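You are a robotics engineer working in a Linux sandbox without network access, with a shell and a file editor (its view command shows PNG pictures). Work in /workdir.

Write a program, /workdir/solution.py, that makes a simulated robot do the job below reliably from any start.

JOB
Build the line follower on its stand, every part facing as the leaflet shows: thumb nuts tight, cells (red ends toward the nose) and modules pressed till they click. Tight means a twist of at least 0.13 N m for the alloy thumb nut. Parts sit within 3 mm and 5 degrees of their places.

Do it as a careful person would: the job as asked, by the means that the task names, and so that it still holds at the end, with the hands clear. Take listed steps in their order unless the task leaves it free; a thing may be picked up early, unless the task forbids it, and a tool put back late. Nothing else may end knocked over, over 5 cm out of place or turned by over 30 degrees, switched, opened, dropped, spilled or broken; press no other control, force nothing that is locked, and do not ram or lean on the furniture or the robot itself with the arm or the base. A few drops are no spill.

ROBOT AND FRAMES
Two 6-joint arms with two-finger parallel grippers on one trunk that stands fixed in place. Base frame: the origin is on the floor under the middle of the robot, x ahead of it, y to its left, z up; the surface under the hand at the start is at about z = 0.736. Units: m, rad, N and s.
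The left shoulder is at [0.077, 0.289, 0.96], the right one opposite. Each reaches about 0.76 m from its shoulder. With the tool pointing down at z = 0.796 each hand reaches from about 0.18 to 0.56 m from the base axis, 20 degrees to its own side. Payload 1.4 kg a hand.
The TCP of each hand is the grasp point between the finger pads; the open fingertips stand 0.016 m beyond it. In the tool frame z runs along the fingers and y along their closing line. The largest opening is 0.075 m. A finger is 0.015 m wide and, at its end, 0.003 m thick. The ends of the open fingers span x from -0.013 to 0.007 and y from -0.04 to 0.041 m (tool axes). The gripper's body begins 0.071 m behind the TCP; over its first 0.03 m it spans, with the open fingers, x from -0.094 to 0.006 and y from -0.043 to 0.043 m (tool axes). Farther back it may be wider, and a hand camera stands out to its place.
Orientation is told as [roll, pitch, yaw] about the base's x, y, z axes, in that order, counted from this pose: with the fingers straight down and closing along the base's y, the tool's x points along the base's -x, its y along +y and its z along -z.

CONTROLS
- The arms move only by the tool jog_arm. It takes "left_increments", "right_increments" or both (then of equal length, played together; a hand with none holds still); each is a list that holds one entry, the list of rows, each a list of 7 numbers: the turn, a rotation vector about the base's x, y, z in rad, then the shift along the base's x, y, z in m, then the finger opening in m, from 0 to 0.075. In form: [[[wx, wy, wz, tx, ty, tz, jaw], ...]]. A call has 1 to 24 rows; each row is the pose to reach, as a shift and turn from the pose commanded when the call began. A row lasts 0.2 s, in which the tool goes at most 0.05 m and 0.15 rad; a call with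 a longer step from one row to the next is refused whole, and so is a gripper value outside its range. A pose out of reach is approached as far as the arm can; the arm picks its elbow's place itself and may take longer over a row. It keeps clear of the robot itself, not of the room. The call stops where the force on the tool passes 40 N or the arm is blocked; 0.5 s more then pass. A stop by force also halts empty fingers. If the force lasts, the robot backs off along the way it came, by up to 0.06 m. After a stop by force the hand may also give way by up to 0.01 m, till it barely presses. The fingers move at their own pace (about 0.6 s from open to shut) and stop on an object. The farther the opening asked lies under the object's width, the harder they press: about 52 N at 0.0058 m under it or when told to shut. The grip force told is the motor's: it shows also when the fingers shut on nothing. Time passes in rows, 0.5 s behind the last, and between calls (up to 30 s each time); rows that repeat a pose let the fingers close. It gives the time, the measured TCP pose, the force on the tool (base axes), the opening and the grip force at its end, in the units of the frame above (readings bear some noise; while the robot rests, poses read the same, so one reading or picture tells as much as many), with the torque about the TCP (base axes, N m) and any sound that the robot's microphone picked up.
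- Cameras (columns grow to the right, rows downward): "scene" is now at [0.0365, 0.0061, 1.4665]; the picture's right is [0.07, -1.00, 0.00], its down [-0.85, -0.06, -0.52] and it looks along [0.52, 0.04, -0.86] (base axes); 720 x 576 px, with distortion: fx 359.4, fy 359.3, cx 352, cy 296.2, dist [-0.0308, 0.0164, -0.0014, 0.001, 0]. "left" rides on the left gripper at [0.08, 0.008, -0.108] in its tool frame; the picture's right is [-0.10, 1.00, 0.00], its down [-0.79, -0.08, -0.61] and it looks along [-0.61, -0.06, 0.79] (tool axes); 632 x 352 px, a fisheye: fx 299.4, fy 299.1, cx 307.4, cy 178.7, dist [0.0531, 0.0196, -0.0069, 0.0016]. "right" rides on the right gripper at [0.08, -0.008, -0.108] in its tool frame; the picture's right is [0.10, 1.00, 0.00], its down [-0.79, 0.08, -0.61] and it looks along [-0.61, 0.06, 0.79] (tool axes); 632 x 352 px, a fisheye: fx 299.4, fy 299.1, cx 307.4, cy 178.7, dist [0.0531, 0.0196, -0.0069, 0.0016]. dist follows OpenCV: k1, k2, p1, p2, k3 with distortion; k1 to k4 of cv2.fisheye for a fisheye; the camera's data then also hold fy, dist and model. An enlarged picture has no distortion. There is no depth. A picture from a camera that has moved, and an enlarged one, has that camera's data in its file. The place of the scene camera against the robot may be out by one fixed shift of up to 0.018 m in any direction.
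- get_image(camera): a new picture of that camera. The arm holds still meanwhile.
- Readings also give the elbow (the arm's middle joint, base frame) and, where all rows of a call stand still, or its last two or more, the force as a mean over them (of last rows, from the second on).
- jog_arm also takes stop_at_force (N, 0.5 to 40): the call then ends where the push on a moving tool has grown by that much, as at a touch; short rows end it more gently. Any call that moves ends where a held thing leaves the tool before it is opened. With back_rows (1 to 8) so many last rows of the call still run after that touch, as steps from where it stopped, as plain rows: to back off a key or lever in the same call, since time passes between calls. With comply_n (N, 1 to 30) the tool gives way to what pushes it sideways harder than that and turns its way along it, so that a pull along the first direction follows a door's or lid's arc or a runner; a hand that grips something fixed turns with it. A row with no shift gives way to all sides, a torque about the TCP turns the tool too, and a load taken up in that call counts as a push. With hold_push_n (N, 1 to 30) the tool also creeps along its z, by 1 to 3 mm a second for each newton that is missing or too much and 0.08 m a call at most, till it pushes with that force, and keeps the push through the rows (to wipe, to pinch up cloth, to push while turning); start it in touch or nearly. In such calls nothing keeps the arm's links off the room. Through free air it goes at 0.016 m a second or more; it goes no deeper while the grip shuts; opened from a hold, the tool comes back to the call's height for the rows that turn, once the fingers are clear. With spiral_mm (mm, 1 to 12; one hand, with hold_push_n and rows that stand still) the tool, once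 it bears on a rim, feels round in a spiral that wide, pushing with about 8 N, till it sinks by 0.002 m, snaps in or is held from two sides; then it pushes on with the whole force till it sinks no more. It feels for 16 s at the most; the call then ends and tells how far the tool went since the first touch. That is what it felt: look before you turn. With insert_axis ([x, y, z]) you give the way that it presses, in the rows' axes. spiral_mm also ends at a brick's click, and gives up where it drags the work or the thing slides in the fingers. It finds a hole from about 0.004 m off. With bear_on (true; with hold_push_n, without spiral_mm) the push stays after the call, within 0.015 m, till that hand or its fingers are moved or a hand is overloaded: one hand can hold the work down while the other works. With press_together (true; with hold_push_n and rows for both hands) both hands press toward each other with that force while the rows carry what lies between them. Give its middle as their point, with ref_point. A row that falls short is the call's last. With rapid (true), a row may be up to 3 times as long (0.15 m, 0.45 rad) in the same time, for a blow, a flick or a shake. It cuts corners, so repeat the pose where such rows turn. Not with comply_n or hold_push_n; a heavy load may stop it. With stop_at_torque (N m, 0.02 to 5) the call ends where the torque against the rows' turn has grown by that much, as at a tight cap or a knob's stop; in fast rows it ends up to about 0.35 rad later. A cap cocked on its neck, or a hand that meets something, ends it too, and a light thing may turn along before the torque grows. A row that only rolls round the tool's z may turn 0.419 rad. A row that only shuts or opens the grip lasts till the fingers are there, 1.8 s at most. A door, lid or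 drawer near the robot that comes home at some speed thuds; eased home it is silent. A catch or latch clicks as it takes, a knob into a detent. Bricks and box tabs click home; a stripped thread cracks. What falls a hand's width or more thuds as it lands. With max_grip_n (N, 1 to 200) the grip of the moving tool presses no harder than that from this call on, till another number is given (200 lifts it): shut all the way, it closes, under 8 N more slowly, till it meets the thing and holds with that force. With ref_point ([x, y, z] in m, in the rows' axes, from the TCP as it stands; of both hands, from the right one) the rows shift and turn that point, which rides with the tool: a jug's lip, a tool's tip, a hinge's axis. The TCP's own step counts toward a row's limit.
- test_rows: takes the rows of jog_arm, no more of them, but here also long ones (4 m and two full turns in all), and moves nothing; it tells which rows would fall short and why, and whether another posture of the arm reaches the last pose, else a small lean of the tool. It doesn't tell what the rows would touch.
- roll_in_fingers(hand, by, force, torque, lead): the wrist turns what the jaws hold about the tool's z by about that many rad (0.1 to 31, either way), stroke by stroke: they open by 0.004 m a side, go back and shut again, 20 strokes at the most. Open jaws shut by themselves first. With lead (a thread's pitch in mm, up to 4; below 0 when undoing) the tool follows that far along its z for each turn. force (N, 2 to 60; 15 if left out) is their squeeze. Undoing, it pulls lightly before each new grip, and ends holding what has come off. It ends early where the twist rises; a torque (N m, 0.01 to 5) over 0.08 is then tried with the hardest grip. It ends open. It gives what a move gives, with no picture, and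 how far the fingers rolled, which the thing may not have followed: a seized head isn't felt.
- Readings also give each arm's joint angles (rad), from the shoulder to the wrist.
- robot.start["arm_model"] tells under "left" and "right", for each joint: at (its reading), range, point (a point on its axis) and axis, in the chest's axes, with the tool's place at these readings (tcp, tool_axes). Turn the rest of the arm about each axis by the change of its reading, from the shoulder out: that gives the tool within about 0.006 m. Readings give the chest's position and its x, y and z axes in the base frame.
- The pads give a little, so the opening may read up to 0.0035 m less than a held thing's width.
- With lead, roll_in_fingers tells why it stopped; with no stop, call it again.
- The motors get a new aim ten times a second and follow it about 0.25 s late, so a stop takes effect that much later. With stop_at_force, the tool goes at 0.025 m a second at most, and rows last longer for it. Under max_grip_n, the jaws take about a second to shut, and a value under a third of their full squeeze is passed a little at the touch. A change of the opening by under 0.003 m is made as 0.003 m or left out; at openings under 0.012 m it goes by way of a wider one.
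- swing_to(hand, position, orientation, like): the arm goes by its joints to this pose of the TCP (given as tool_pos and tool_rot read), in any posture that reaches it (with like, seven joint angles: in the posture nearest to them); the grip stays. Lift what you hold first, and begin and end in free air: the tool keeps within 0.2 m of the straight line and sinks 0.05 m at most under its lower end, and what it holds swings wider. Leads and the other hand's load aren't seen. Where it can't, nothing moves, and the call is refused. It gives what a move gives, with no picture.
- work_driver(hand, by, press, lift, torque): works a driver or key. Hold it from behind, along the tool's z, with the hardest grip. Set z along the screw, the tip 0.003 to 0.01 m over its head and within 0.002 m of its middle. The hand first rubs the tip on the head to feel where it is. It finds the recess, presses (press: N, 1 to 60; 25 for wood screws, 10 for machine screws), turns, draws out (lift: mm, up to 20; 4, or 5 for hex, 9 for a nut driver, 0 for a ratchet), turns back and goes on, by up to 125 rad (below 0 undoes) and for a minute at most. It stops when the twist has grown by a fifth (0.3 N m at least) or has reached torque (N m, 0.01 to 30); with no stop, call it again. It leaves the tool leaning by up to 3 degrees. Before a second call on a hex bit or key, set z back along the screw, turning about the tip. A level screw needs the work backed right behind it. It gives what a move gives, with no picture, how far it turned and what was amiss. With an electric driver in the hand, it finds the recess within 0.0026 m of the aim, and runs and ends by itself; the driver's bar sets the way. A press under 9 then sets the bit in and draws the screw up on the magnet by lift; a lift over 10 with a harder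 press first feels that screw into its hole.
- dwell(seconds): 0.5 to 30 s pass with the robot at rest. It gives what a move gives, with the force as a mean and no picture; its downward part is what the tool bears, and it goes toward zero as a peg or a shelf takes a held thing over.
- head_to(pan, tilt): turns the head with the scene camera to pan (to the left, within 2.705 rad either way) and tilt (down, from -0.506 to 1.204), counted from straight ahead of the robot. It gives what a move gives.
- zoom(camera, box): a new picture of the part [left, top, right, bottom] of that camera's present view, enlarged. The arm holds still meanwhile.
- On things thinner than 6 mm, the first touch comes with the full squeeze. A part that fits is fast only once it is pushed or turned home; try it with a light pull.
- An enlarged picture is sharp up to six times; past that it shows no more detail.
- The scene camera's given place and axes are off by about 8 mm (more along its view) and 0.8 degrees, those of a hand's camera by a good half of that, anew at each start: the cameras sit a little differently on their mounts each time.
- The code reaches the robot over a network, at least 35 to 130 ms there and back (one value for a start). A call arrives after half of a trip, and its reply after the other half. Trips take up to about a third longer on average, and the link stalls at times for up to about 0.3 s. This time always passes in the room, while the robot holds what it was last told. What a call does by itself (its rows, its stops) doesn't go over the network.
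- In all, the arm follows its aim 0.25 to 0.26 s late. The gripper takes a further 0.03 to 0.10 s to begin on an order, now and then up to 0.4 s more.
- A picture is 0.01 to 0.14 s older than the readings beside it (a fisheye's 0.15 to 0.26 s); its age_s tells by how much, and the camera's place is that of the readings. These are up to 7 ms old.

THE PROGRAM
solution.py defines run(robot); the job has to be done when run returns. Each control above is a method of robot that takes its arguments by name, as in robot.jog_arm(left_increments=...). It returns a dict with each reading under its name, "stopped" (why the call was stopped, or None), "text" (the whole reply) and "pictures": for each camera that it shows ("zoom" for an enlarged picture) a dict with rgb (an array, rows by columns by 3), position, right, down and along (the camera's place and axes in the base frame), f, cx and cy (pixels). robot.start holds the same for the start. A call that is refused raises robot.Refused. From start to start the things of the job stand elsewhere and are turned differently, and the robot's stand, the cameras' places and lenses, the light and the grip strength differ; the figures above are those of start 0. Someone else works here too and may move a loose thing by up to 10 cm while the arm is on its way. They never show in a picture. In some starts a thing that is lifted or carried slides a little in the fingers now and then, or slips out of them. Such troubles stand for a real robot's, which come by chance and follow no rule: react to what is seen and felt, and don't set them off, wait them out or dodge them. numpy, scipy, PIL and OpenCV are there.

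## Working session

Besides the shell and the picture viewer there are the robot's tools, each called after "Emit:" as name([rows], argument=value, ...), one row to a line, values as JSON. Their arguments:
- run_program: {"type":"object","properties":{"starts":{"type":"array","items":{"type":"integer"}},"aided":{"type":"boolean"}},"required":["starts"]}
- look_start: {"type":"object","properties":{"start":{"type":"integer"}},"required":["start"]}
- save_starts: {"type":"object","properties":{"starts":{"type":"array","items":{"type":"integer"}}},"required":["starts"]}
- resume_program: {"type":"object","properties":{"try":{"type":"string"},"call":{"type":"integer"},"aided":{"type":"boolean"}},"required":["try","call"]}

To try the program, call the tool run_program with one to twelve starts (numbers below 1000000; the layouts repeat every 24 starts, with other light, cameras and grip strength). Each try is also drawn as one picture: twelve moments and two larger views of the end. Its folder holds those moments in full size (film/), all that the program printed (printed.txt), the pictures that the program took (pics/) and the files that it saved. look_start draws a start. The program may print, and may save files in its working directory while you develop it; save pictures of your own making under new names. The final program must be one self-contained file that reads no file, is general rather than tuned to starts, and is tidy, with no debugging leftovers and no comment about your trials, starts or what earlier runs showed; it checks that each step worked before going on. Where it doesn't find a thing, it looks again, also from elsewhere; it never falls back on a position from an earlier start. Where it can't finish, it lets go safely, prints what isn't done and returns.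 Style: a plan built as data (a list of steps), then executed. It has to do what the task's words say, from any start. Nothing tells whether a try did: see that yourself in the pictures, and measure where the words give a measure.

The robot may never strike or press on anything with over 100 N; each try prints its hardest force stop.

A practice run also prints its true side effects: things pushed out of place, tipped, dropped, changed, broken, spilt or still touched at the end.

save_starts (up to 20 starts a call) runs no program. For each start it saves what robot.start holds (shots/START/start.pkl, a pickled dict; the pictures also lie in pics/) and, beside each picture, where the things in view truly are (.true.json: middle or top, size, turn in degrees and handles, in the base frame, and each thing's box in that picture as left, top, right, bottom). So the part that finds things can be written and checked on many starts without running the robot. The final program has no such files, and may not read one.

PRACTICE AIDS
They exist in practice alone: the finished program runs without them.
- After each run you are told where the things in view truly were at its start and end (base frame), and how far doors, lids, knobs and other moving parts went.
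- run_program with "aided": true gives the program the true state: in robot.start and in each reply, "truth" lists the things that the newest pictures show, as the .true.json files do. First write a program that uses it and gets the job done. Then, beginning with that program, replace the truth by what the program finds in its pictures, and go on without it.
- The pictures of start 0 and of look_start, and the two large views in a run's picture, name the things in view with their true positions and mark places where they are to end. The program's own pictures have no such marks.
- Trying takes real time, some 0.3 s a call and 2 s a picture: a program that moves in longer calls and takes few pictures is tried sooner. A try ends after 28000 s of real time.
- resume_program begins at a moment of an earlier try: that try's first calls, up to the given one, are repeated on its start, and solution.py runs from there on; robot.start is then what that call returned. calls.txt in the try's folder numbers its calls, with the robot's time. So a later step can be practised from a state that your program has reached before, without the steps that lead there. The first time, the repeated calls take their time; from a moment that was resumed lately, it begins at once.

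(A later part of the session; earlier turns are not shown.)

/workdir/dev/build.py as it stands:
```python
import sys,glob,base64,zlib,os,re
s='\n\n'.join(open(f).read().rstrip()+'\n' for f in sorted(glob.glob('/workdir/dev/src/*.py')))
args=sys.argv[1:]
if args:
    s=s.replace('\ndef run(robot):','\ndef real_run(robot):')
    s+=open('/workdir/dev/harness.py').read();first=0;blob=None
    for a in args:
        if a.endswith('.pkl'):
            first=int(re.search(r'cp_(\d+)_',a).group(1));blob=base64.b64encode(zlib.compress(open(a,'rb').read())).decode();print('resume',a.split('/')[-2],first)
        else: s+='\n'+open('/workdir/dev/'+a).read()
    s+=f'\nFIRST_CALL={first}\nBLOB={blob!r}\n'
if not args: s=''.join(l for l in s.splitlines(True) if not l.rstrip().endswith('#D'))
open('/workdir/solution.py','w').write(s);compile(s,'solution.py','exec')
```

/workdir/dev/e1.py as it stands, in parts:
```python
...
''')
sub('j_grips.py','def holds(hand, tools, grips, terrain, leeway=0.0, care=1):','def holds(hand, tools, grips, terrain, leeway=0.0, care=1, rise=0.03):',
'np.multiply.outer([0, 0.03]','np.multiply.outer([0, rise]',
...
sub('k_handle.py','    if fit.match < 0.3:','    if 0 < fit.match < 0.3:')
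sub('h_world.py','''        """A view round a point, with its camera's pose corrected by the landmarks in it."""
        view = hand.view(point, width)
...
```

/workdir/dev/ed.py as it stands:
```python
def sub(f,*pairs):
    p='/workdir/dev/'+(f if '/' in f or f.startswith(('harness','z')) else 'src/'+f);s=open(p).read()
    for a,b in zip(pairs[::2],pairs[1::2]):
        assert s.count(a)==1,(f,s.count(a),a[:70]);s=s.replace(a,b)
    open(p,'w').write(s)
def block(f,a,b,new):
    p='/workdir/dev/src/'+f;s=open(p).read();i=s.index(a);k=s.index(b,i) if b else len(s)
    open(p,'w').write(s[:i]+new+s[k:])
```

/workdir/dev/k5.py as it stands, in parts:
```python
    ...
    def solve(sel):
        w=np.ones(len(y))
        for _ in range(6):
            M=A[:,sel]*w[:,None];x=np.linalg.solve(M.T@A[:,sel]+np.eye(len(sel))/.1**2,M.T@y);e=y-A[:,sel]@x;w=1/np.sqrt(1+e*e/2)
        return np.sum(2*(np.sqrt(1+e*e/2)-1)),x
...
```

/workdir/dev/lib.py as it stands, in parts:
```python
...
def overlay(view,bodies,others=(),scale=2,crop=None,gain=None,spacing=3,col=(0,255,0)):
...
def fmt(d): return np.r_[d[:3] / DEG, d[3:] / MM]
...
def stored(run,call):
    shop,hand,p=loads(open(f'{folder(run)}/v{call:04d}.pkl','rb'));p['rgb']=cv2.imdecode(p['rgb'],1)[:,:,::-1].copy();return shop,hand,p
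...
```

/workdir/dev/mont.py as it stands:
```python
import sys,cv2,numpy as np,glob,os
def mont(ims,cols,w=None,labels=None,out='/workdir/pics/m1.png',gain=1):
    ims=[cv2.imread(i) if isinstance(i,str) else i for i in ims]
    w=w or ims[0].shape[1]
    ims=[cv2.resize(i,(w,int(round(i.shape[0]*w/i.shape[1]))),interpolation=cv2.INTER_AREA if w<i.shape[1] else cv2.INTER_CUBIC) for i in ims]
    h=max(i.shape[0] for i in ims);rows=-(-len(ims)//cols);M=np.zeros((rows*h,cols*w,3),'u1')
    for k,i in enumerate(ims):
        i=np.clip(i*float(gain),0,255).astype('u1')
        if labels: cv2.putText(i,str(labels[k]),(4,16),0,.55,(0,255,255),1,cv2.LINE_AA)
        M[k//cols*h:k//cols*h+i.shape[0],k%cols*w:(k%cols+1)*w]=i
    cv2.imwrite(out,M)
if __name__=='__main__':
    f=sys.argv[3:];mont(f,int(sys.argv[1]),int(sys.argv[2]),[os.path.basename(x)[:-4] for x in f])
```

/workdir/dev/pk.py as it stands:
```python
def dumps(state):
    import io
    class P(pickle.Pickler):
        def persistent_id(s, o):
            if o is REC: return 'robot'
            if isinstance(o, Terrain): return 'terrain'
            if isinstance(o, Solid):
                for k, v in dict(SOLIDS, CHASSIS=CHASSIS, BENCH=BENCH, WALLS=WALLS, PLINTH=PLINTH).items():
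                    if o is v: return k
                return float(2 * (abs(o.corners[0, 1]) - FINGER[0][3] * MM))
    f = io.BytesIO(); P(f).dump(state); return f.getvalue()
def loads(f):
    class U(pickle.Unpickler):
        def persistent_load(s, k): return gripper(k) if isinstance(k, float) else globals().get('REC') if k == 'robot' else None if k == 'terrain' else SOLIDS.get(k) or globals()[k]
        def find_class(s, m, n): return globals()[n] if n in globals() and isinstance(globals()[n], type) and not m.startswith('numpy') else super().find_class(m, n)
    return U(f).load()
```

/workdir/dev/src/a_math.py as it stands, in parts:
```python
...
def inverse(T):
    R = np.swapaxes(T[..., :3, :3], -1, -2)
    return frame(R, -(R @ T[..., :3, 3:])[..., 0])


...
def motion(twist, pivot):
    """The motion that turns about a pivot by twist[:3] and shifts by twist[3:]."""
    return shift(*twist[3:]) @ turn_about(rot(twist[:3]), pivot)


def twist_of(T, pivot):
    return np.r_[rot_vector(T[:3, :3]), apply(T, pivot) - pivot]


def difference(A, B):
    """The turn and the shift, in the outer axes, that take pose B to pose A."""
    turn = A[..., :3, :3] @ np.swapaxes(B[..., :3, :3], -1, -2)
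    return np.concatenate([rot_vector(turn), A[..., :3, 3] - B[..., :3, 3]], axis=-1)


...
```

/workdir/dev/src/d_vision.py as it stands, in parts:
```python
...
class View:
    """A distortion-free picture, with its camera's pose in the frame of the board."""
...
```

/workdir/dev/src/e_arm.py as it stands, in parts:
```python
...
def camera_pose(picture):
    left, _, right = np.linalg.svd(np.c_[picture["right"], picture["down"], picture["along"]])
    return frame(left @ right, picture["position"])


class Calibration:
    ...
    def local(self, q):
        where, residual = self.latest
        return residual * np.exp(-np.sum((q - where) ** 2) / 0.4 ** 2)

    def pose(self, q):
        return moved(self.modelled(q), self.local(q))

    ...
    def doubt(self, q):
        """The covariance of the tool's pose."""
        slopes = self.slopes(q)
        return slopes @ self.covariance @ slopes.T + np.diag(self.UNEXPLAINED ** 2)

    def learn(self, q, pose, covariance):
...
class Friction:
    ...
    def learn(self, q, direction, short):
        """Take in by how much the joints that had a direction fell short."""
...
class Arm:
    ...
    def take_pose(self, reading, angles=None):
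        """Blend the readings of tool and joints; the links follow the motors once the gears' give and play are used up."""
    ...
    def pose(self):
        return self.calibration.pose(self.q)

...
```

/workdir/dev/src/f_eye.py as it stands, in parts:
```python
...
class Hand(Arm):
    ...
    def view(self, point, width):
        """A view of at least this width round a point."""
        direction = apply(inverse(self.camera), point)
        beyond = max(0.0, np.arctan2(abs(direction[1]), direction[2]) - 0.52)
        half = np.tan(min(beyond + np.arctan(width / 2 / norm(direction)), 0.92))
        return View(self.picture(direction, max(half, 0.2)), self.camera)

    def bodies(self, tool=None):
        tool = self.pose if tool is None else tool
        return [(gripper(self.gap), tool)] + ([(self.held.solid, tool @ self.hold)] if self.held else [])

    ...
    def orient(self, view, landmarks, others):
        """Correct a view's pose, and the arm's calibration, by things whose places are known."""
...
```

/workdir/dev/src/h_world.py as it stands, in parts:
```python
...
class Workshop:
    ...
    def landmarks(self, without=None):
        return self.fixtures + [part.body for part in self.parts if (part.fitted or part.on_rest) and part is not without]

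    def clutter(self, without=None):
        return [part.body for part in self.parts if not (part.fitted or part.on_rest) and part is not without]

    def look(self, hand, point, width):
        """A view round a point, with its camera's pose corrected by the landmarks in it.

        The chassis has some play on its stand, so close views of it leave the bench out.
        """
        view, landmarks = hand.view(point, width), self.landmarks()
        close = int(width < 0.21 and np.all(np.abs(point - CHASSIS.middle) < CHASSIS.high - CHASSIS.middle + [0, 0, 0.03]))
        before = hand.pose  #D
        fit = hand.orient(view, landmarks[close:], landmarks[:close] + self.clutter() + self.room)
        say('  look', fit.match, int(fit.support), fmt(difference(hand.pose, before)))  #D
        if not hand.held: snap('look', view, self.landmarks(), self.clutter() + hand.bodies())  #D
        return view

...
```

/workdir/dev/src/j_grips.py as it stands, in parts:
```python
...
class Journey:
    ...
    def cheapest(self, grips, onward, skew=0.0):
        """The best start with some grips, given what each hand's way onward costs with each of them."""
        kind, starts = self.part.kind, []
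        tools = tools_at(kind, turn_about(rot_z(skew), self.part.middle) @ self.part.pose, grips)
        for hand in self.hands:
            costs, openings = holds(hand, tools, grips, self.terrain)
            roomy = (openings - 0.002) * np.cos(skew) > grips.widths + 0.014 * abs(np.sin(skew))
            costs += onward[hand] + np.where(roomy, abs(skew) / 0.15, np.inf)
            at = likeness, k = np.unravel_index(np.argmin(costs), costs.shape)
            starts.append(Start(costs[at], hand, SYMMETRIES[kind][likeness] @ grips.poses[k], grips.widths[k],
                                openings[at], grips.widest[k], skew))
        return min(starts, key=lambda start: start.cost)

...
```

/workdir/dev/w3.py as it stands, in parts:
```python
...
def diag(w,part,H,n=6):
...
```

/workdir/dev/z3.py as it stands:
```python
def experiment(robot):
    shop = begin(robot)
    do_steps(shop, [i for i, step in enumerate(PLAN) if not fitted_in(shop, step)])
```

Emit:
resume_program(try="041_start22", call=853, aided=true)

```text
start 22: the program ran to its end; ended at 1615 s after 61 calls; force stops 0; side effects: none; picture: runs/042_start22/film.png
truly, at the start (base frame, m): drive unit middle [0.503, 0.325, 0.786], turned -83.0 degrees; drive unit middle [0.515, 0.226, 0.786], turned -83.0 degrees; clamp bar middle [0.457, 0.397, 0.768], turned -83.0 degrees; upper deck middle [0.622, -0.253, 0.77], turned -83.0 degrees; lithium cell middle [0.378, 0.373, 0.763], turned 111.0 degrees; line sensor middle [0.471, -0.175, 0.761], turned -83.0 degrees; lithium cell middle [0.428, 0.207, 0.763], turned -83.0 degrees; line sensor middle [0.497, -0.472, 0.749], turned 124.0 degrees; alloy thumb nut middle [0.659, -0.065, 0.759], turned -131.0 degrees; alloy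 thumb nut middle [0.711, -0.223, 0.759], turned 149.0 degrees; alloy thumb nut middle [0.325, -0.032, 0.747], turned 124.0 degrees; controller board middle [0.569, -0.452, 0.748], turned -53.0 degrees; driver module middle [0.413, -0.065, 0.763], turned 1.0 degrees; buzzer module middle [0.679, -0.393, 0.763], turned -94.0 degrees; range sensor middle [0.382, -0.203, 0.75], turned -119.0 degrees; robot chassis middle [0.524, 0.008, 0.791], turned -83.0 degrees
truly, at the end (base frame, m): drive unit middle [0.579, -0.1, 0.79], turned 96.0 degrees; drive unit middle [0.498, -0.11, 0.79], turned -83.0 degrees; clamp bar middle [0.538, -0.105, 0.805], turned -81.0 degrees; upper deck middle [0.526, -0.003, 0.812], turned -83.0 degrees; lithium cell middle [0.509, -0.006, 0.789], turned -83.0 degrees; line sensor middle [0.471, -0.175, 0.761], turned -83.0 degrees; line sensor middle [0.497, -0.472, 0.749], turned 124.0 degrees; alloy thumb nut middle [0.538, -0.105, 0.814], turned 82.0 degrees; alloy thumb nut middle [0.518, 0.056, 0.816], turned 123.0 degrees; alloy thumb nut middle [0.533, -0.063, 0.816], turned -149.0 degrees; controller board middle [0.278, -0.191, 0.75], turned -83.0 degrees; driver module middle [0.526, -0.001, 0.822], turned -83.0 degrees; buzzer module middle [0.522, 0.028, 0.822], turned -83.0 degrees; range sensor middle [0.382, -0.203, 0.75], turned -119.0 degrees
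TROUBLE the fingers do not get round the controller
TROUBLE the controller is never where it was seen
TROUBLE the controller is never where it was seen
TROUBLE the controller is never where it was seen
FAILED at step 11
calls 914 sim 1614 real 92
```

```bash
cd /workdir/dev; cat > K <<'E'
#!/bin/bash
# K run [from] [to] : key lines
./L $1 150 | awk "/STEP ${2:-0}/,/STEP ${3:-99} /" | grep -E "STEP|start|stop |dipped|rubbed|pressed|done|TRUTH|TROUBLE|gripped|put down|slide|found off|SOUND"
E
chmod +x K; ./K 042 11
```

```text
[853 1502s] === STEP 11 controller
[853 1502s] start controller 23.91 right width 38.0 48.0 skew 0.0 along [0.54 0.35 -0.76] tip [-8.04 0. 5.03] 145
[856 1508s] found off by [0. -0.09 -1.38 0.76 0.69 0.26]
[862 1517s] gripped 36.9 of 38.0 57.7
[864 1519s] stop 19.4 False [170.03 -270. -2.49] tilt 101.12 along [0.63 0.01 -0.78] 54.0
[867 1526s] put down [-0.56 -1.13 -0.18 4.2 -1.81 7.94] [1.37 -2.74 6.38]
[869 1529s] start controller 13.18 right width 46.0 62.0 skew 0.0 along [-0.63 -0. -0.78] tip [3.19 -0.5 5.72] 145
[872 1534s] found off by [0. 0.08 -0.71 -6.26 2.36 0.2]
[872 1534s] start controller 13.18 right width 46.0 62.0 skew 0.0 along [-0.63 0.01 -0.77] tip [3.19 -0.5 5.72] 145
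[875 1537s] found off by [0.01 -0.05 -0.04 -0.43 -0.5 0.02]
[880 1545s] TROUBLE the fingers do not get round the controller
[881 1547s] start controller 13.17 right width 46.0 62.0 skew 0.0 along [-0.76 0.01 -0.65] tip [2.37 -0.5 8.43] 145
[884 1553s] found off by [0.12 -0.01 -1.01 -5.89 1.18 -0.17]
[884 1553s] start controller 13.18 right width 46.0 62.0 skew 0.0 along [-0.63 0.02 -0.78] tip [3.19 -0.5 5.72] 145
[887 1559s] found off by [-0.12 -0.01 1.01 6.18 -0.94 0.17]
[887 1559s] start controller 13.17 right width 46.0 62.0 skew 0.0 along [-0.76 0.01 -0.65] tip [2.37 -0.5 8.43] 145
[890 1565s] found off by [0.12 0. -1.1 -6.09 0.76 -0.16]
[890 1565s] TROUBLE the controller is never where it was seen
[891 1568s] start controller 13.18 right width 46.0 62.0 skew 0.0 along [-0.63 0.02 -0.78] tip [3.19 -0.5 5.72] 145
[894 1574s] found off by [-0.11 0. 0.99 6.37 -1.03 0.17]
[894 1574s] start controller 13.17 right width 46.0 62.0 skew 0.0 along [-0.76 0.01 -0.65] tip [2.37 -0.5 8.43] 145
[897 1580s] found off by [0.08 0.12 -0.48 -6.37 0.93 -0.17]
[897 1580s] start controller 13.18 right width 46.0 62.0 skew 0.0 along [-0.63 0.02 -0.77] tip [3.19 -0.5 5.72] 145
[900 1586s] found off by [-0.1 -0.13 0.5 6.12 -0.73 0.14]
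[900 1586s] TROUBLE the controller is never where it was seen
[901 1588s] start controller 13.17 right width 46.0 62.0 skew 0.0 along [-0.76 0.01 -0.65] tip [2.37 -0.5 8.43] 145
[904 1595s] found off by [0.12 0.16 -0.77 -6.08 0.56 -0.14]
[904 1595s] start controller 13.18 right width 46.0 62.0 skew 0.0 along [-0.63 0.02 -0.77] tip [3.19 -0.5 5.72] 145
[907 1601s] found off by [-0.11 -0.17 1.01 5.88 -0.75 0.08]
[907 1601s] start controller 13.17 right width 46.0 62.0 skew 0.0 along [-0.76 0.01 -0.65] tip [2.37 -0.5 8.43] 145
[910 1607s] found off by [0.15 0. -1.32 -5.89 0.79 -0.12]
[910 1607s] TROUBLE the controller is never where it was seen
```

```bash
cd /workdir/dev; ./L 042 230 | sed -n '/^\[864/,/^\[887/p' | cut -c1-200; ./M 042 3 500 866 871 872 875 884 887
```

```text
[864 1519s] look 1.0 93 [-0.11 0.02 0.08 -0.75 -0.04 -0.59]
[864 1519s] held 0.9 [-0.68 0.14 0.11 -0.82 0.32 -0.18]
[864 1519s] stop 19.4 False [170.03 -270. -2.49] tilt 101.12 along [0.63 0.01 -0.78] 54.0
[865 1524s] travel right 19 to [162.85 -270.17 37.35] miss [-0.19 -0.19 -0.31 2.05 -0.88 -1.85] None
[866 1524s] look 0.92 148 [-1. -0.14 -0.03 2.02 -2.41 8.3]
[866 1524s] held 0.84 [0.41 0.16 0.11 -0.15 -0.23 0.11]
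[867 1526s] put down [-0.56 -1.13 -0.18 4.2 -1.81 7.94] [1.37 -2.74 6.38]
[869 1529s] start controller 13.18 right width 46.0 62.0 skew 0.0 along [-0.63 -0. -0.78] tip [3.19 -0.5 5.72] 145
[870 1534s] travel right 20 to [182.05 -275.25 34.1] miss [-0.4 0.18 0.36 -1.27 -3.42 -2.08] None
[871 1534s] look 0.96 216 [-0.55 -0.07 -0.25 1.32 0.98 2.7]
[872 1534s] study [174.25 -271.85 -3.03] [('cont', 89, 338, 523, 0.67), ('cont', 89, -386, 484, 0.19), ('cont', 89, 338, 523, 0.67), ('cont', 89, 253, 524, 0.45)]
[872 1534s] found off by [0. 0.08 -0.71 -6.26 2.36 0.2]
[872 1534s] start controller 13.18 right width 46.0 62.0 skew 0.0 along [-0.63 0.01 -0.77] tip [3.19 -0.5 5.72] 145
[873 1537s] travel right 6 to [177.79 -271.11 34.04] miss [-0.2 0.07 -0.13 0.74 -1.64 -2.34] None
[874 1537s] look 0.97 222 [-0.29 -0.17 0.05 -1.47 -0.81 1.55]
[875 1537s] study [167.98 -269.37 -2.82] [('cont', 89, 294, 497, 0.5), ('cont', 89, 214, 488, 0.54), ('cont', 89, 294, 497, 0.5), ('cont', 89, 219, 499, 0.51)]
[875 1537s] found off by [0.01 -0.05 -0.04 -0.43 -0.5 0.02]
[876 1540s] at grip [-0.63 0.05 -0.12 0.26 0.02 4.62]
[877 1542s] nudge [0. 19.61 0. -24.27 -1.99 -5.79] [0. -0.17 -0.37 1.83 -0.27 0.]
[878 1543s] nudge [0. 19.99 0. -25.59 -1.72 -6.04] [0. 0.24 -0.16 0.16 0. -0.56]
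[879 1544s] nudge [0. 19.84 0. -25.52 -1.72 -5.6] [0. -0.16 0.01 0.07 0. 0.]
[880 1545s] nudge [0. 19.99 0. -25.61 -1.72 -5.6] [-3.09 3.57 -4.53 9.64 -8.94 -10.01]
[880 1545s] settled [-0.65 0.7 0.05 -0.06 -0.26 5.98] [1.01 -1.46 16.59]
[880 1545s] TROUBLE the fingers do not get round the controller
[881 1547s] start controller 13.17 right width 46.0 62.0 skew 0.0 along [-0.76 0.01 -0.65] tip [2.37 -0.5 8.43] 145
[882 1553s] travel right 18 to [182.8 -273.74 29.06] miss [-0.6 0.11 0.02 1.47 -3.7 -6.25] None
[883 1553s] look 0.7 221 [0.22 -0.14 -0.02 -4.07 0.77 0.02]
[884 1553s] study [167.56 -269.86 -2.8] [('cont', 89, 1050, 886, 0.77), ('cont', 89, 1050, 886, 0.77), ('cont', 89, 1050, 886, 0.77), ('cont', 89, 1118, 895, 0.46)]
[884 1553s] found off by [0.12 -0.01 -1.01 -5.89 1.18 -0.17]
[884 1553s] start controller 13.18 right width 46.0 62.0 skew 0.0 along [-0.63 0.02 -0.78] tip [3.19 -0.5 5.72] 145
[885 1559s] travel right 19 to [168.69 -273.35 30.94] miss [-1.02 0.28 0.24 -2.04 -4.58 -5.29] None
[886 1559s] look 0.95 223 [-0.61 -0.14 -0.21 0.48 0.08 2.16]
[887 1559s] study [161.67 -268.42 -2.98] [('cont', 89, 233, 470, 0.68), ('cont', 89, 4, 479, 0.24), ('cont', 89, 233, 470, 0.68), ('cont', 89, 165, 473, 0.77)]
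```

View /workdir/pics/m1.png

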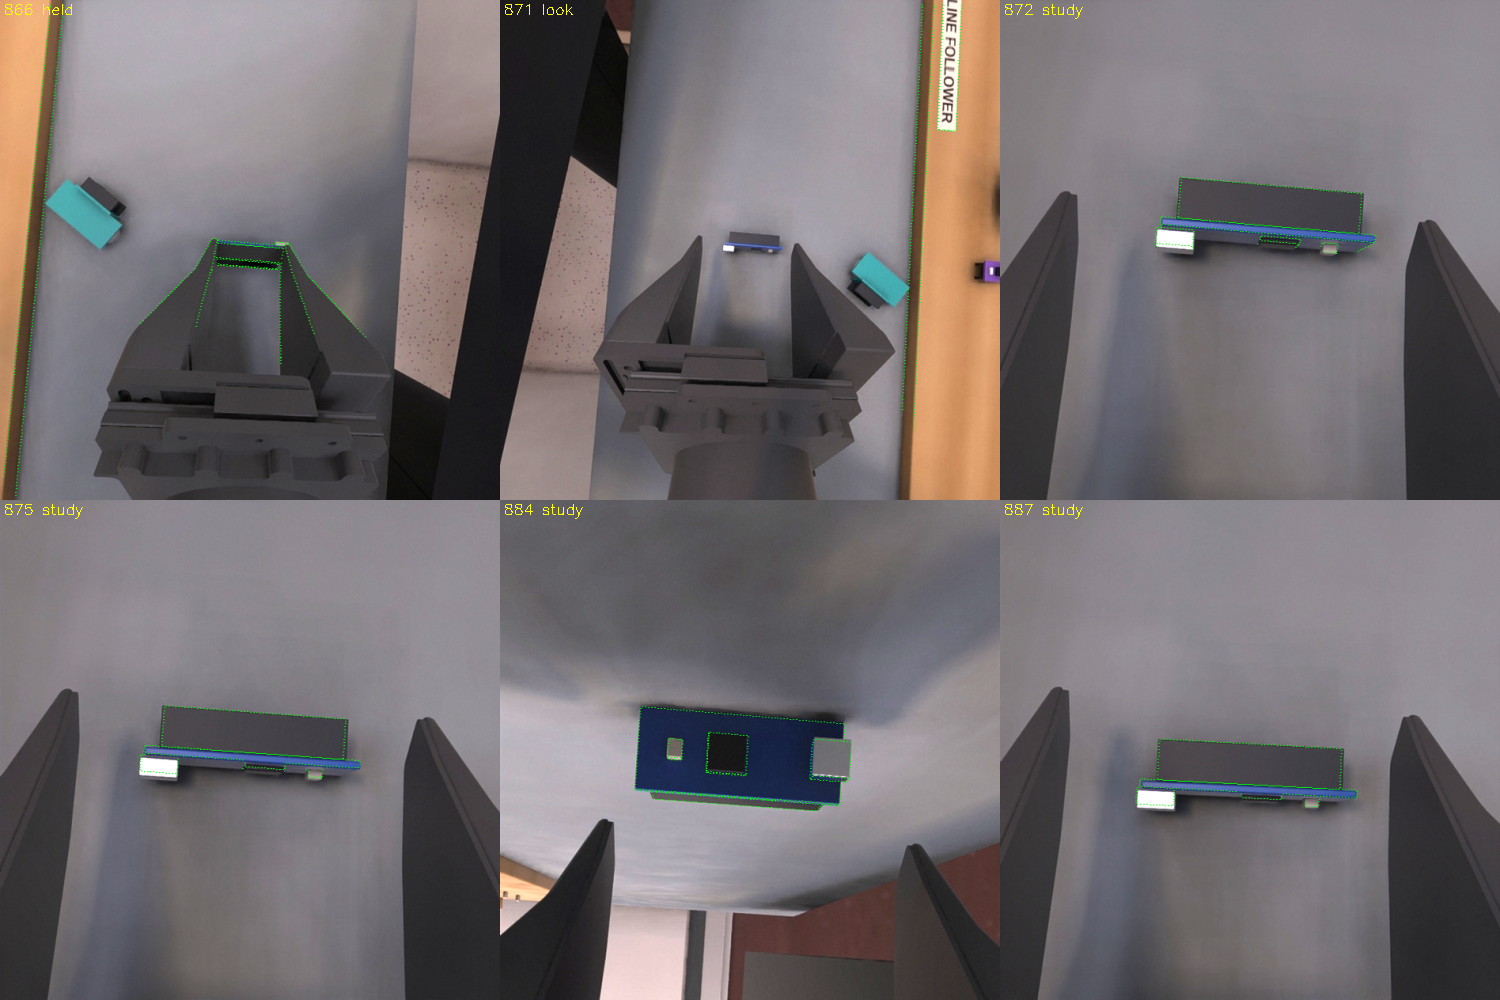

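```bash
cd /workdir/dev; cat src/f_eye.py; sed -n '/^def outline/,/^def search_shift/p' src/d_vision.py
```

```text
# ----------------------------------------------------------------------------
# Finding the board, and a hand with its camera
# ----------------------------------------------------------------------------

BOARD_HEIGHT = 0.75
SETTLING = 0.4


def find_board(picture):
    """The pose of the board in the base frame, from a picture of the scene camera, and how well it fits."""
    camera = camera_pose(picture)
    ahead = frame(rot_z(-90 * DEG), (0.52, 0, BOARD_HEIGHT))
    view = View(picture, inverse(ahead) @ camera)
    bodies = [(BENCH, np.eye(4)), (CHASSIS, np.eye(4))] + [(SOLIDS[kind], pose) for kind, pose in RESTS]
    pixels = view.project(np.mgrid[-0.5:0.5:45j, -0.2:0.38:26j, 0:0:1j].reshape(3, -1).T)
    depth, colour, owner, _ = trace(view, bodies, pixels)
    points = apply(view.pose, view.rays(pixels) * depth[:, None])[owner >= 0]
    emphasis = np.array([0.35, 1, 1], np.float32)
    expected = tones(colour[owner >= 0] ** 2, 110) * emphasis
    expected -= expected.mean(0)
    image = tones(view.smooth(view.f / 200), view.level) * emphasis
    guesses = []
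    for yaw in np.arange(-30, 31, 2.5) * DEG:
        places = np.mgrid[-0.3:0.3:41j, -0.15:0.15:21j, 0:0:1j].reshape(3, -1).T
        at = view.project(points @ rot_z(yaw).T + places[:, None]).astype(np.float32)
        shown = view.inside(at)[..., None]
        seen = cv2.remap(image, at, None, cv2.INTER_NEAREST)
        seen = (seen - np.sum(seen * shown, axis=1, keepdims=True) / (shown.sum(1, keepdims=True) + 1)) * shown
        score = np.sum(seen * expected, axis=(1, 2)) / np.sqrt(np.sum(seen ** 2, axis=(1, 2)) + 1e-6)
        guesses.append((score.max(), frame(rot_z(yaw), places[score.argmax()])))
    prior = stiffness(np.array([1, 1, 5]) * DEG, 0.02)
    fits = []
    for _, guess in sorted(guesses, key=lambda item: -item[0])[:3]:
        fit = fit_edges([view], shifted(bodies, guess), [], guess[:3, 3], prior,
                        (0.03 * view.f, 0.015 * view.f, 5, 3))
        fits.append((fit.match, ahead @ fit.motion @ guess))
    match, board = max(fits, key=lambda item: item[0])
    return frame(rot_z(np.arctan2(board[1, 0], board[0, 0])), (*board[:2, 3], BOARD_HEIGHT)), match


def fit_fingers(view, opening, prior):
    """Correct the pose of a view, given in the tool's frame, by the fingers that it shows."""
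    fingers, scale, fits = gripper(opening), view.f / 500, []
    for nearer in (0, 7, -7, 14, -14):
        start = shift(*(-nearer * MM * view.pose[:3, 2]))
        for _, turn in search_shift(view, [(fingers, start)], [], 50 * scale, count=2):
            fits.append(fit_edges([view], [(fingers, np.eye(4))], [], view.pose[:3, 3], prior,
                                  (24 * scale, 16 * scale, 8 * scale, 4, 3), turn @ start, spacing=4))
        if max(fit.match for fit in fits) > 0.75:
            break
    return max(fits, key=lambda fit: fit.match)


class Hand(Arm):
    """An arm with its camera and with what it holds."""

    def __init__(self, robot, hand, board):
        super().__init__(robot, hand, board)
        lens = robot.start["pictures"][hand]
        self.focal = np.array([[lens["f"], 0, lens["cx"]], [0, lens["fy"], lens["cy"]], [0, 0, 1]])
        self.distortion = np.array(lens["dist"], float)
        self.frame_size = np.array(lens["rgb"].shape[1::-1])
        self.told_mount = inverse(read_pose(robot.start, hand)) @ camera_pose(lens)
        self.mount = self.told_mount
        self.held, self.width, self.match = None, 0.0, 1.0
        self.hold = self.first_hold = np.eye(4)

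    @property
    def load(self):
        """The pose of the held part."""
        return self.pose @ self.hold

    @property
    def empty(self):
        return self.gap < self.width - 0.0055

    def give_up(self):
        """The part that was held, with its last pose."""
        part, self.held, self.weight = self.held, None, 0.0
        part.pose = self.load
        return part

    def send(self, aims, jaws=None, **options):
        reply = super().send(aims, jaws, **options)
        if self.held and self.empty:
            raise Trouble(f"the {self.held.kind} slipped out of the fingers")
        return reply

    @property
    def camera(self):
        return self.pose @ self.mount

    def picture(self, direction, half):
        """An enlarged picture round a direction of the camera, with this tangent of half its angle."""
        middle = direction[:2] / max(direction[2], 0.02)
        ends = cv2.fisheye.distortPoints(np.array([[middle - (half, 0), middle, middle + (half, 0)]]),
                                         self.focal, self.distortion)[0]
        box = np.clip([[ends[0, 0], ends[1, 1] - 10], [ends[2, 0], ends[1, 1] + 10]],
                      [(0, 0), (40, 20)], self.frame_size - [(40, 20), (0, 0)])
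        if not self.rested:
            time.sleep(SETTLING)
            self.rested = True
        reply = self.robot.zoom(camera=self.hand, box=box.ravel().tolist())
        keep(self, reply)  #D
        picture = reply["pictures"]["zoom"]
        self.listen(reply)
        self.take_pose(camera_pose(picture) @ inverse(self.told_mount))
        return picture

    def view(self, point, width):
        """A view of at least this width round a point."""
        direction = apply(inverse(self.camera), point)
        beyond = max(0.0, np.arctan2(abs(direction[1]), direction[2]) - 0.52)
        half = np.tan(min(beyond + np.arctan(width / 2 / norm(direction)), 0.92))
        return View(self.picture(direction, max(half, 0.2)), self.camera)

    def bodies(self, tool=None):
        tool = self.pose if tool is None else tool
        return [(gripper(self.gap), tool)] + ([(self.held.solid, tool @ self.hold)] if self.held else [])

    def learn_mount(self):
        """Find where the camera sits on the hand from pictures of the fingers."""
        prior, self.calibration.sightings = stiffness(0.7 * DEG, 5 * MM), []
        for opening, half in ((OPEN, 0.55), (0.02, 0.4)):
            if abs(self.gap - opening) > 0.002:
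                self.grip(opening)
            picture = self.picture(apply(inverse(self.mount), np.array([0, 0, -0.008])), half)
            fit = fit_fingers(View(picture, self.mount), self.gap, prior)
            if fit.match < 0.55:
                raise Trouble(f"the {self.hand} camera does not show its fingers")
            self.mount, prior = inverse(fit.motion) @ self.mount, fit.certainty / 4

    def orient(self, view, landmarks, others):
        """Correct a view's pose, and the arm's calibration, by things whose places are known."""
        pivot, doubt = self.pose[:3, 3], self.calibration.doubt(self.q)
        spread = np.sqrt(np.diag(doubt))
        reach = view.f * (norm(spread[:3]) + norm(spread[3:]) / view.pose[2, 3])
        prior = np.linalg.inv(4 * doubt)

        def fitted(start, first):
            return fit_edges([view], landmarks, shifted(others, start) + self.bodies(), pivot, prior,
                             (first, 0.45 * first, 4, 3)[int(first < 12):], start, spacing=8)

        fits = [fitted(np.eye(4), np.clip(1.5 * reach, 10, 24))]
        if reach > 14 or fits[0].match < 0.55:
            variances, turns = np.linalg.eigh(doubt[:3, :3])
            steps = (doubt[:, :3] @ turns / np.sqrt(variances)).T[1:]
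            rolls, guesses = np.linspace(-0.12, 0.12, 7) if reach > 0.05 * view.f else (-0.02, 0, 0.02), []
            for counts in itertools.product(*[range(-2, 3) if norm(step[:3]) > 0.03 else [0] for step in steps]):
                start = motion(counts @ steps, pivot)
                found = search_shift(view, shifted(landmarks, start), shifted(others, start) + self.bodies(),
                                     np.clip(3 * reach, 40, 80), rolls, count=3)
                guesses += [(score, turn @ start) for score, turn in found]
            fits += [fitted(guess, 20) for _, guess in sorted(guesses, key=lambda guess: -guess[0])[:4]]
        fit = max(fits, key=lambda fit: fit.match)
        view.oriented = fit.match > 0.45 and fit.support > (12 if reach < 0.05 * view.f else 120)
        if view.oriented:
            view.pose = inverse(fit.motion) @ view.pose
            others = others + self.bodies(view.pose @ inverse(self.mount))
            fit = fit_edges([view], landmarks, others, pivot, prior / 4, (3,), spacing=6)
            view.pose = inverse(fit.motion) @ view.pose
            self.calibration.learn(self.q, view.pose @ inverse(self.mount), 4 * np.linalg.inv(fit.certainty))
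        return fit
def outline(view, bodies, others, spacing):
    rows = []
    for index, (solid, pose) in enumerate(bodies):
        to_camera = inverse(view.pose) @ pose
        local = apply(to_camera, solid.corners)
        front = solid.planes[:, :3] @ inverse(to_camera)[:3, 3] > solid.planes[:, 3]
        a, b, left, right, soft = solid.edges.T
        keep = np.where(soft, front[left] != front[right], front[left] | front[right])
        a, b = a[keep], b[keep]
        start, along = local[a], local[b] - local[a]
        first, last = np.zeros(len(a)), np.ones(len(a))
        lo, hi = -view.centre / view.f, (view.size - view.centre) / view.f
        for bound in ([1, 0, -lo[0]], [-1, 0, hi[0]], [0, 1, -lo[1]], [0, -1, hi[1]]):
            value, slope = start @ bound, along @ bound + 1e-15
            first = np.where(slope > 0, np.maximum(first, -value / slope), first)
            last = np.where(slope < 0, np.minimum(last, -value / slope), last)
        line = view.pixels(start + last[:, None] * along) - view.pixels(start + first[:, None] * along)
        length = np.linalg.norm(line, axis=1) * (last > first)
        count = np.where(length > 0.25 * spacing, np.ceil(length / spacing), 0).astype(int)
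        edge = np.repeat(np.arange(len(a)), count)
        place = (np.arange(len(edge)) - (np.cumsum(count) - count)[edge] + 0.5) / count[edge]
        share = first[edge] + place * (last - first)[edge]
        rows.append(np.c_[start[edge] + share[:, None] * along[edge],
                          line[edge, ::-1] * [-1, 1] / length[edge, None],
                          length[edge] / count[edge] / spacing, np.full(len(edge), index)])
    rows = np.vstack(rows)
    pixels, normals, z = view.pixels(rows[:, :3]), rows[:, 3:5], rows[:, 2]
    probes = np.vstack([pixels + offset * normals for offset in (-1.0, 1.0, -3.5, 3.5)])
    depth, colour, owner, shiny = (x.reshape(4, len(rows), *x.shape[1:]) for x in trace(view, bodies + others, probes))
    slack = 0.4 * MM + 6 * z / view.f
    own = (np.abs(depth[:2] - z) < slack) & (owner[:2] == rows[:, 6])
    tone = tones(colour ** 2, 110)
    steps = tone[1] - tone[0]
    size = np.linalg.norm(steps, axis=1)
    rival = np.maximum(*(np.sum(beside * steps, axis=1) for beside in (tone[0] - tone[2], tone[3] - tone[1])))
    metal = np.any(shiny[:2] & own, axis=0)
    keep = (own.any(0) & np.all(depth[:2] > z - slack, axis=0) & view.inside(pixels, 4)
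            & np.where(metal, size > 0.01, (size > 0.1) & (rival < 0.8 * size ** 2)))
    crease = own.all(0) & (np.ptp(colour[0] / colour[1], axis=1) < 0.01)
    weights = rows[:, 5] * np.where(metal, 0.7, np.clip(size / 0.5, 0.3, 1)) * np.where(crease, 0.6, 1)
    return Outline(*(x[keep] for x in (apply(view.pose, rows[:, :3]), pixels, normals, steps, weights,
                                       metal * 0.35 * MM * view.f / z)))


def edges_near(view, line, reach):
    """For each outline point the best few edges across it: their offsets (px) and their likeness."""
    stride = max(1, int(reach // 7))
    offsets = np.arange(-int(reach / stride) - 2, int(reach / stride) + 3) * float(stride)
    image = view.smooth(0.8 * stride)
    across = line.pixels[:, None] + offsets[None, :, None] * line.normals[:, None]
    along = 1.5 * stride * line.normals[:, None, ::-1] * [1, -1]
    profile = sum(cv2.remap(image, (across + k * along).astype(np.float32), None, cv2.INTER_LINEAR,
                            borderMode=cv2.BORDER_REPLICATE) for k in (-1, 0, 1)) / 3
    slope = profile[:, 2:] - profile[:, :-2]
    level = 2 * (profile[:, 2:-2] + np.float32(0.3 * view.level) ** 2)
    size = np.linalg.norm(line.steps, axis=1)[:, None]
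    rises = [part / level @ TONE_MIX.T for part in (slope[:, :-2], slope[:, 1:-1], slope[:, 2:])]
    steepness, metal = np.linalg.norm(rises[1], axis=2) + 1e-9, line.blurs[:, None] > 0
    toward = np.where(metal[..., None], rises[1] / steepness[..., None], (line.steps / size)[:, None])
    left, mid, right = (np.sum(rise * toward, axis=2) for rise in rises)
    against = np.where(metal, 0.02, np.sqrt(np.maximum(steepness ** 2 - mid ** 2, 0)))
    likeness = np.clip((mid - 0.5 * against - 0.015) / np.where(metal, 0.06, 0.05 + 0.25 * np.minimum(size, 1)), 0, 1)
    likeness *= (mid >= left) & (mid > right)
    places = offsets[2:-2] + stride * 0.5 * (left - right) / np.minimum(left - 2 * mid + right, -1e-9)
    best = np.argsort(-likeness * (1 + 0.05 * mid), axis=1)[:, :4]
    return np.clip(np.take_along_axis(places, best, 1), -99, 99), np.take_along_axis(likeness, best, 1)


def sensitivity(view, points, normals, pivot):
    """How outline points move along their normals (px) with a twist of their body about a pivot."""
    local = apply(inverse(view.pose), points)
    gradient = np.c_[normals, -np.sum(normals * local[:, :2], axis=1) / local[:, 2]] * (view.f / local[:, 2:])
    gradient = gradient @ view.pose[:3, :3].T
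    return np.c_[np.cross(points - pivot, gradient), gradient]


def pick_edges(offsets, likeness, travelled, widths):
    misses = offsets - travelled[:, None]
    worth = likeness / (1 + (misses / widths[:, None]) ** 2) ** 2
    best = worth.argmax(1)[:, None]
    return np.take_along_axis(misses, best, 1)[:, 0], np.take_along_axis(worth, best, 1)[:, 0]


@dataclass
class Fit:
    motion: np.ndarray
    certainty: np.ndarray
    match: float
    support: float

    @property
    def worth(self):
        """The length of outline that was found, less a share of what was not."""
        return self.support * (1.4 - 0.4 / max(self.match, 0.05))


def fit_edges(views, bodies, others, pivot, prior, reaches=(12, 5, 3), start=None, spacing=6):
    """The rigid motion of the bodies that lays their edges on those of the pictures.

    The prior is the inverse covariance of that motion as a twist about the pivot.
    """
    total = np.eye(4) if start is None else start
    result = Fit(total, prior, 0.0, 0.0)
    for reach in reaches:
        placed = shifted(bodies, total)
        seen = []
        for view in views:
            line = outline(view, placed, others, spacing * (1.5 if reach > 8 else 1))
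            if len(line.points):
                seen.append((view, line, *edges_near(view, line, reach), apply(inverse(total), line.points)))
        if not seen:
            break
        for width in np.geomspace(0.7 * reach, max(0.2 * reach, 0.9), 5):
            normal, pull, found, expected = prior.copy(), -prior @ twist_of(total, pivot), 0.0, 0.0
            here = apply(total, pivot)
            for view, line, offsets, likeness, original in seen:
                points = apply(total, original)
                travelled = np.sum((view.project(points) - line.pixels) * line.normals, axis=1)
                widths = np.hypot(width, line.blurs)
                misses, worth = pick_edges(offsets, likeness, travelled, widths)
                rows = sensitivity(view, points, line.normals, here)
                weights = line.weights * worth / np.maximum(widths, 1.0) ** 2
                normal += rows.T @ (rows * weights[:, None])
                pull += rows.T @ (weights * misses)
                worth = pick_edges(offsets, likeness, travelled, np.hypot(2.5, line.blurs))[1]
                found += line.weights @ np.minimum(1.5 * worth, 1)
                expected += line.weights.sum()
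            total = motion(np.linalg.solve(normal, pull), here) @ total
            result = Fit(total, normal, found / expected, found)
    return result


def slopes(image):
    """Softly clipped gradients of a picture of tones, six channels."""
    both = np.dstack([cv2.Sobel(image, cv2.CV_32F, 1, 0), cv2.Sobel(image, cv2.CV_32F, 0, 1)]) / 4
    return both / (np.sqrt(np.sum(both ** 2, axis=2, keepdims=True)) + 0.12)


def search_shift(view, bodies, others, reach, rolls=(0.0,), scale=4, count=1):
```

```bash
cd /workdir/dev; cat > w7.py <<'E'
from lib import *
import lib
run=sys.argv[1];ims=[]
for call in map(int,sys.argv[2:]):
    shop,hand,p=stored(run,call);hand.take_pose(camera_pose(p)@inverse(hand.told_mount));view=View(p,hand.camera);before=hand.pose
    print(call,'f',round(view.f),'doubt',fmt(np.sqrt(np.diag(hand.calibration.doubt(hand.q)))),'local',fmt(hand.calibration.local(hand.q)),hand.q)
    ims.append(overlay(view,shop.landmarks(),shop.clutter()+hand.bodies(),1))
    f0=lib.fit_edges
    def spy(*a,**k):
        r=f0(*a,**k);t=twist_of(inverse(r.motion),a[3]);print('   fit',round(r.match,2),int(r.support),fmt(t),round(t@a[4]@t,1));return r
    lib.fit_edges=spy;hand.orient(view,shop.landmarks(),shop.clutter()+shop.room);lib.fit_edges=f0
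    ims.append(overlay(view,shop.landmarks(),shop.clutter()+hand.bodies(),1))
cv2.imwrite('/workdir/pics/m1.png',np.vstack([np.hstack(ims[i:i+2]) for i in range(0,len(ims),2)]))
E
python w7.py 042 866 871
```

```text
866 f 329 doubt [0.156 0.151 0.125 0.983 0.978 0.724] local [-0. -0. -0.  0. -0. -0.] [ 0.903  0.749  0.387  0.96   0.473 -0.622]
   fit 0.98 117 [-0.248 -0.12   0.029  0.51  -0.282  2.497] 3.4
   fit 0.95 153 [-0.681  0.003 -0.037  1.37  -1.973  5.285] 4.2
871 f 271 doubt [0.159 0.157 0.122 1.009 1.169 0.8  ] local [-0. -0. -0.  0. -0.  0.] [-0.188  0.529  0.855  0.461 -0.64   1.224]
   fit 0.96 160 [-0.072  0.045 -0.143  1.163  1.53   0.489] 1.3
   fit 0.97 218 [-0.417 -0.109 -0.102 -0.029 -0.331  1.794] 0.9
```

View /workdir/pics/m1.png

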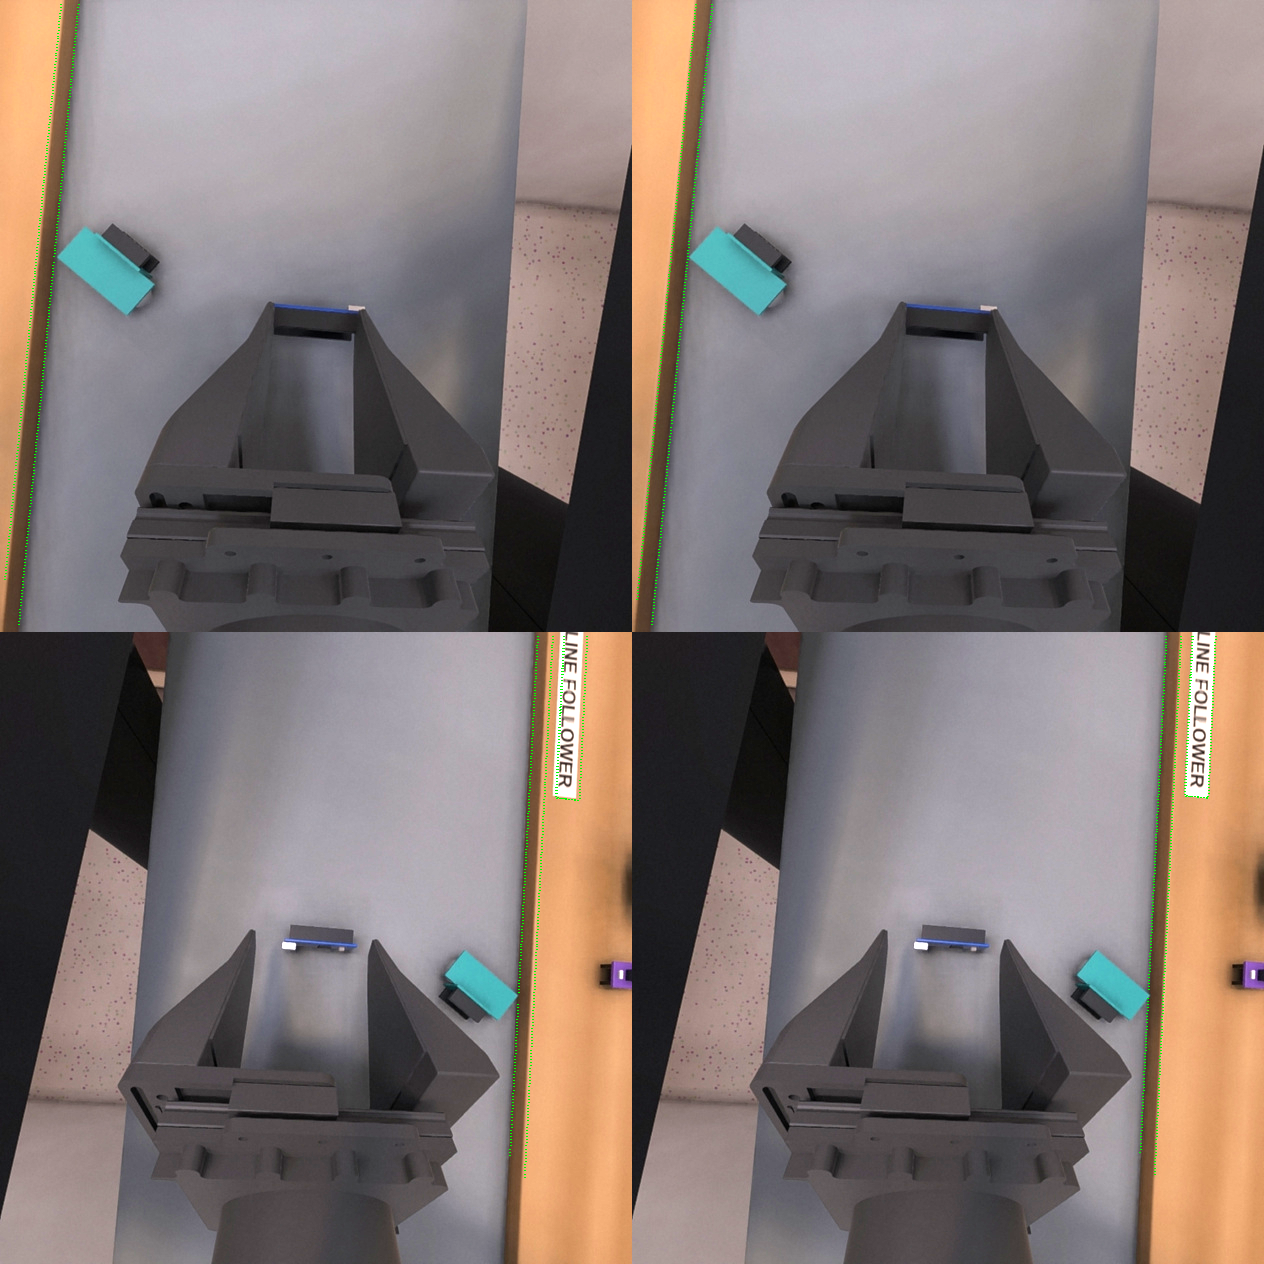

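```bash
cd /workdir/dev; python - <<'E'
from ed import *
sub('f_eye.py',"""            view.pose = inverse(fit.motion) @ view.pose
            self.calibration.learn(self.q, view.pose @ inverse(self.mount), 4 * np.linalg.inv(fit.certainty))
""","""            scatter = (4 + fit.support / 15) * np.linalg.inv(fit.certainty)
            seen = twist_of(inverse(fit.motion) @ view.pose @ inverse(self.camera), pivot)
            self.raw = seen  #D
            view.pose = motion(doubt @ np.linalg.solve(doubt + scatter, seen), pivot) @ self.camera
            self.calibration.learn(self.q, view.pose @ inverse(self.mount), scatter)
""",'''by things whose places are known."""''','''by things whose places are known.

        The points of an edge err together, so however many they are, they count as a few.
        """''')
E
cat > w8.py <<'E'
from lib import *
import lib
for a in sys.argv[1:]:
    run,call=a.split('/');call=int(call)
    shop,hand,p=stored(run,call);hand.take_pose(camera_pose(p)@inverse(hand.told_mount));view=View(p,hand.camera);before=hand.pose
    L=shop.landmarks();c=int(view.f>450 and abs(before[0,3])<.16 and abs(before[1,3])<.07)
    f=hand.orient(view,L[c:],L[:c]+shop.clutter()+shop.room)
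    print(a,round(view.f),int(f.support),np.round(fmt(hand.raw),2),np.round(fmt(difference(hand.pose,before)),2))
E
python w8.py 042/866 042/856 042/855 039/166 039/152 039/159 039/193 039/170 039/182 039/206 039/208 040/300 040/403 038/7 038/12
```

```text
042/866 329 153 [-0.93 -0.12 -0.01  1.88 -2.23  7.78] [ 0.04 -0.03  0.05 -0.1   0.68  0.35]
042/856 953 84 [ 0.01 -0.   -0.    0.01  0.    0.01] [ 0.   -0.   -0.    0.01  0.    0.01]
042/855 261 94 [ 0.1  -0.04 -0.15  0.95 -0.05  0.23] [ 0.08 -0.02 -0.05  0.58  0.08  0.46]
039/166 814 86 [-0.34  0.15 -0.16  2.8  -3.19  3.73] [ 0.05 -0.01 -0.05  1.42  0.29  0.22]
039/152 307 378 [ 0.42 -0.05 -0.52 -0.46 -3.27  0.49] [ 0.4   0.07 -0.13  1.42 -1.21 -0.48]
039/159 296 293 [-0.08 -0.09  0.06 -1.48 -2.28  0.56] [-0.02 -0.    0.06 -1.09 -0.71 -0.29]
039/193 704 366 [ 0.14  0.    0.05  1.95  1.92 -0.6 ] [ 0.02 -0.04 -0.06  1.08  0.82  0.2 ]
039/170 815 386 [ 0.12  0.05  0.24 -0.58 -0.24 -0.5 ] [ 0.    0.01  0.07 -0.72 -0.36 -0.25]
039/182 814 406 [-0.04  0.04 -0.11  0.66  0.03  0.63] [ 0.02  0.01 -0.04  0.61  0.21  0.41]
039/206 703 724 [ 0.13  0.01 -0.15  1.7   0.59  0.15] [ 0.03 -0.01 -0.06  1.51  0.73 -0.  ]
039/208 703 695 [-0.02 -0.05  0.08 -1.31 -0.39 -0.13] [-0.01 -0.01  0.03 -1.13 -0.42 -0.02]
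040/300 696 715 [ 0.02 -0.04 -0.16  0.18  0.31  0.09] [ 0.   -0.02 -0.09  0.11  0.34  0.11]
040/403 708 481 [-0.01  0.01  0.03 -0.25  0.15 -0.1 ] [-0.   -0.    0.01 -0.21  0.15 -0.04]Traceback (most recent call last):
  File "/workdir/dev/w8.py", line 8, in <module>
    print(a,round(view.f),int(f.support),np.round(fmt(hand.raw),2),np.round(fmt(difference(hand.pose,before)),2))
                                                      ^^^^^^^^
AttributeError: 'Hand' object has no attribute 'raw'. Did you mean: 'jaw'?
```

```bash
cd /workdir/dev; python - <<'E'
from ed import *
sub('f_eye.py',"            self.raw = seen  #D\n","","doubt @ np.linalg.solve(doubt + scatter, seen)","doubt @ np.linalg.solve(doubt + scatter / trust, seen)",
"def orient(self, view, landmarks, others):","def orient(self, view, landmarks, others, trust):")
sub('h_world.py',"landmarks[:close] + self.clutter() + self.room)","landmarks[:close] + self.clutter() + self.room, 8 if close else 1)",
"so close views of it leave the bench out.","so close views of it leave the bench out and count for more.")
sub('j_grips.py',"            costs += onward[hand] + np.where(roomy, abs(skew) / 0.15, np.inf)\n",
"""            turning = 0.1 * (3 - np.sum(tools[..., :3, :3] * hand.pose[:3, :3], axis=(2, 3)))
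            costs += onward[hand] + turning + np.where(roomy, abs(skew) / 0.15, np.inf)
""")
E
python build.py z2.py z3.py ../runs/041_start22/cp_0853_after10.pkl
```

```text
resume 041_start22 853
```

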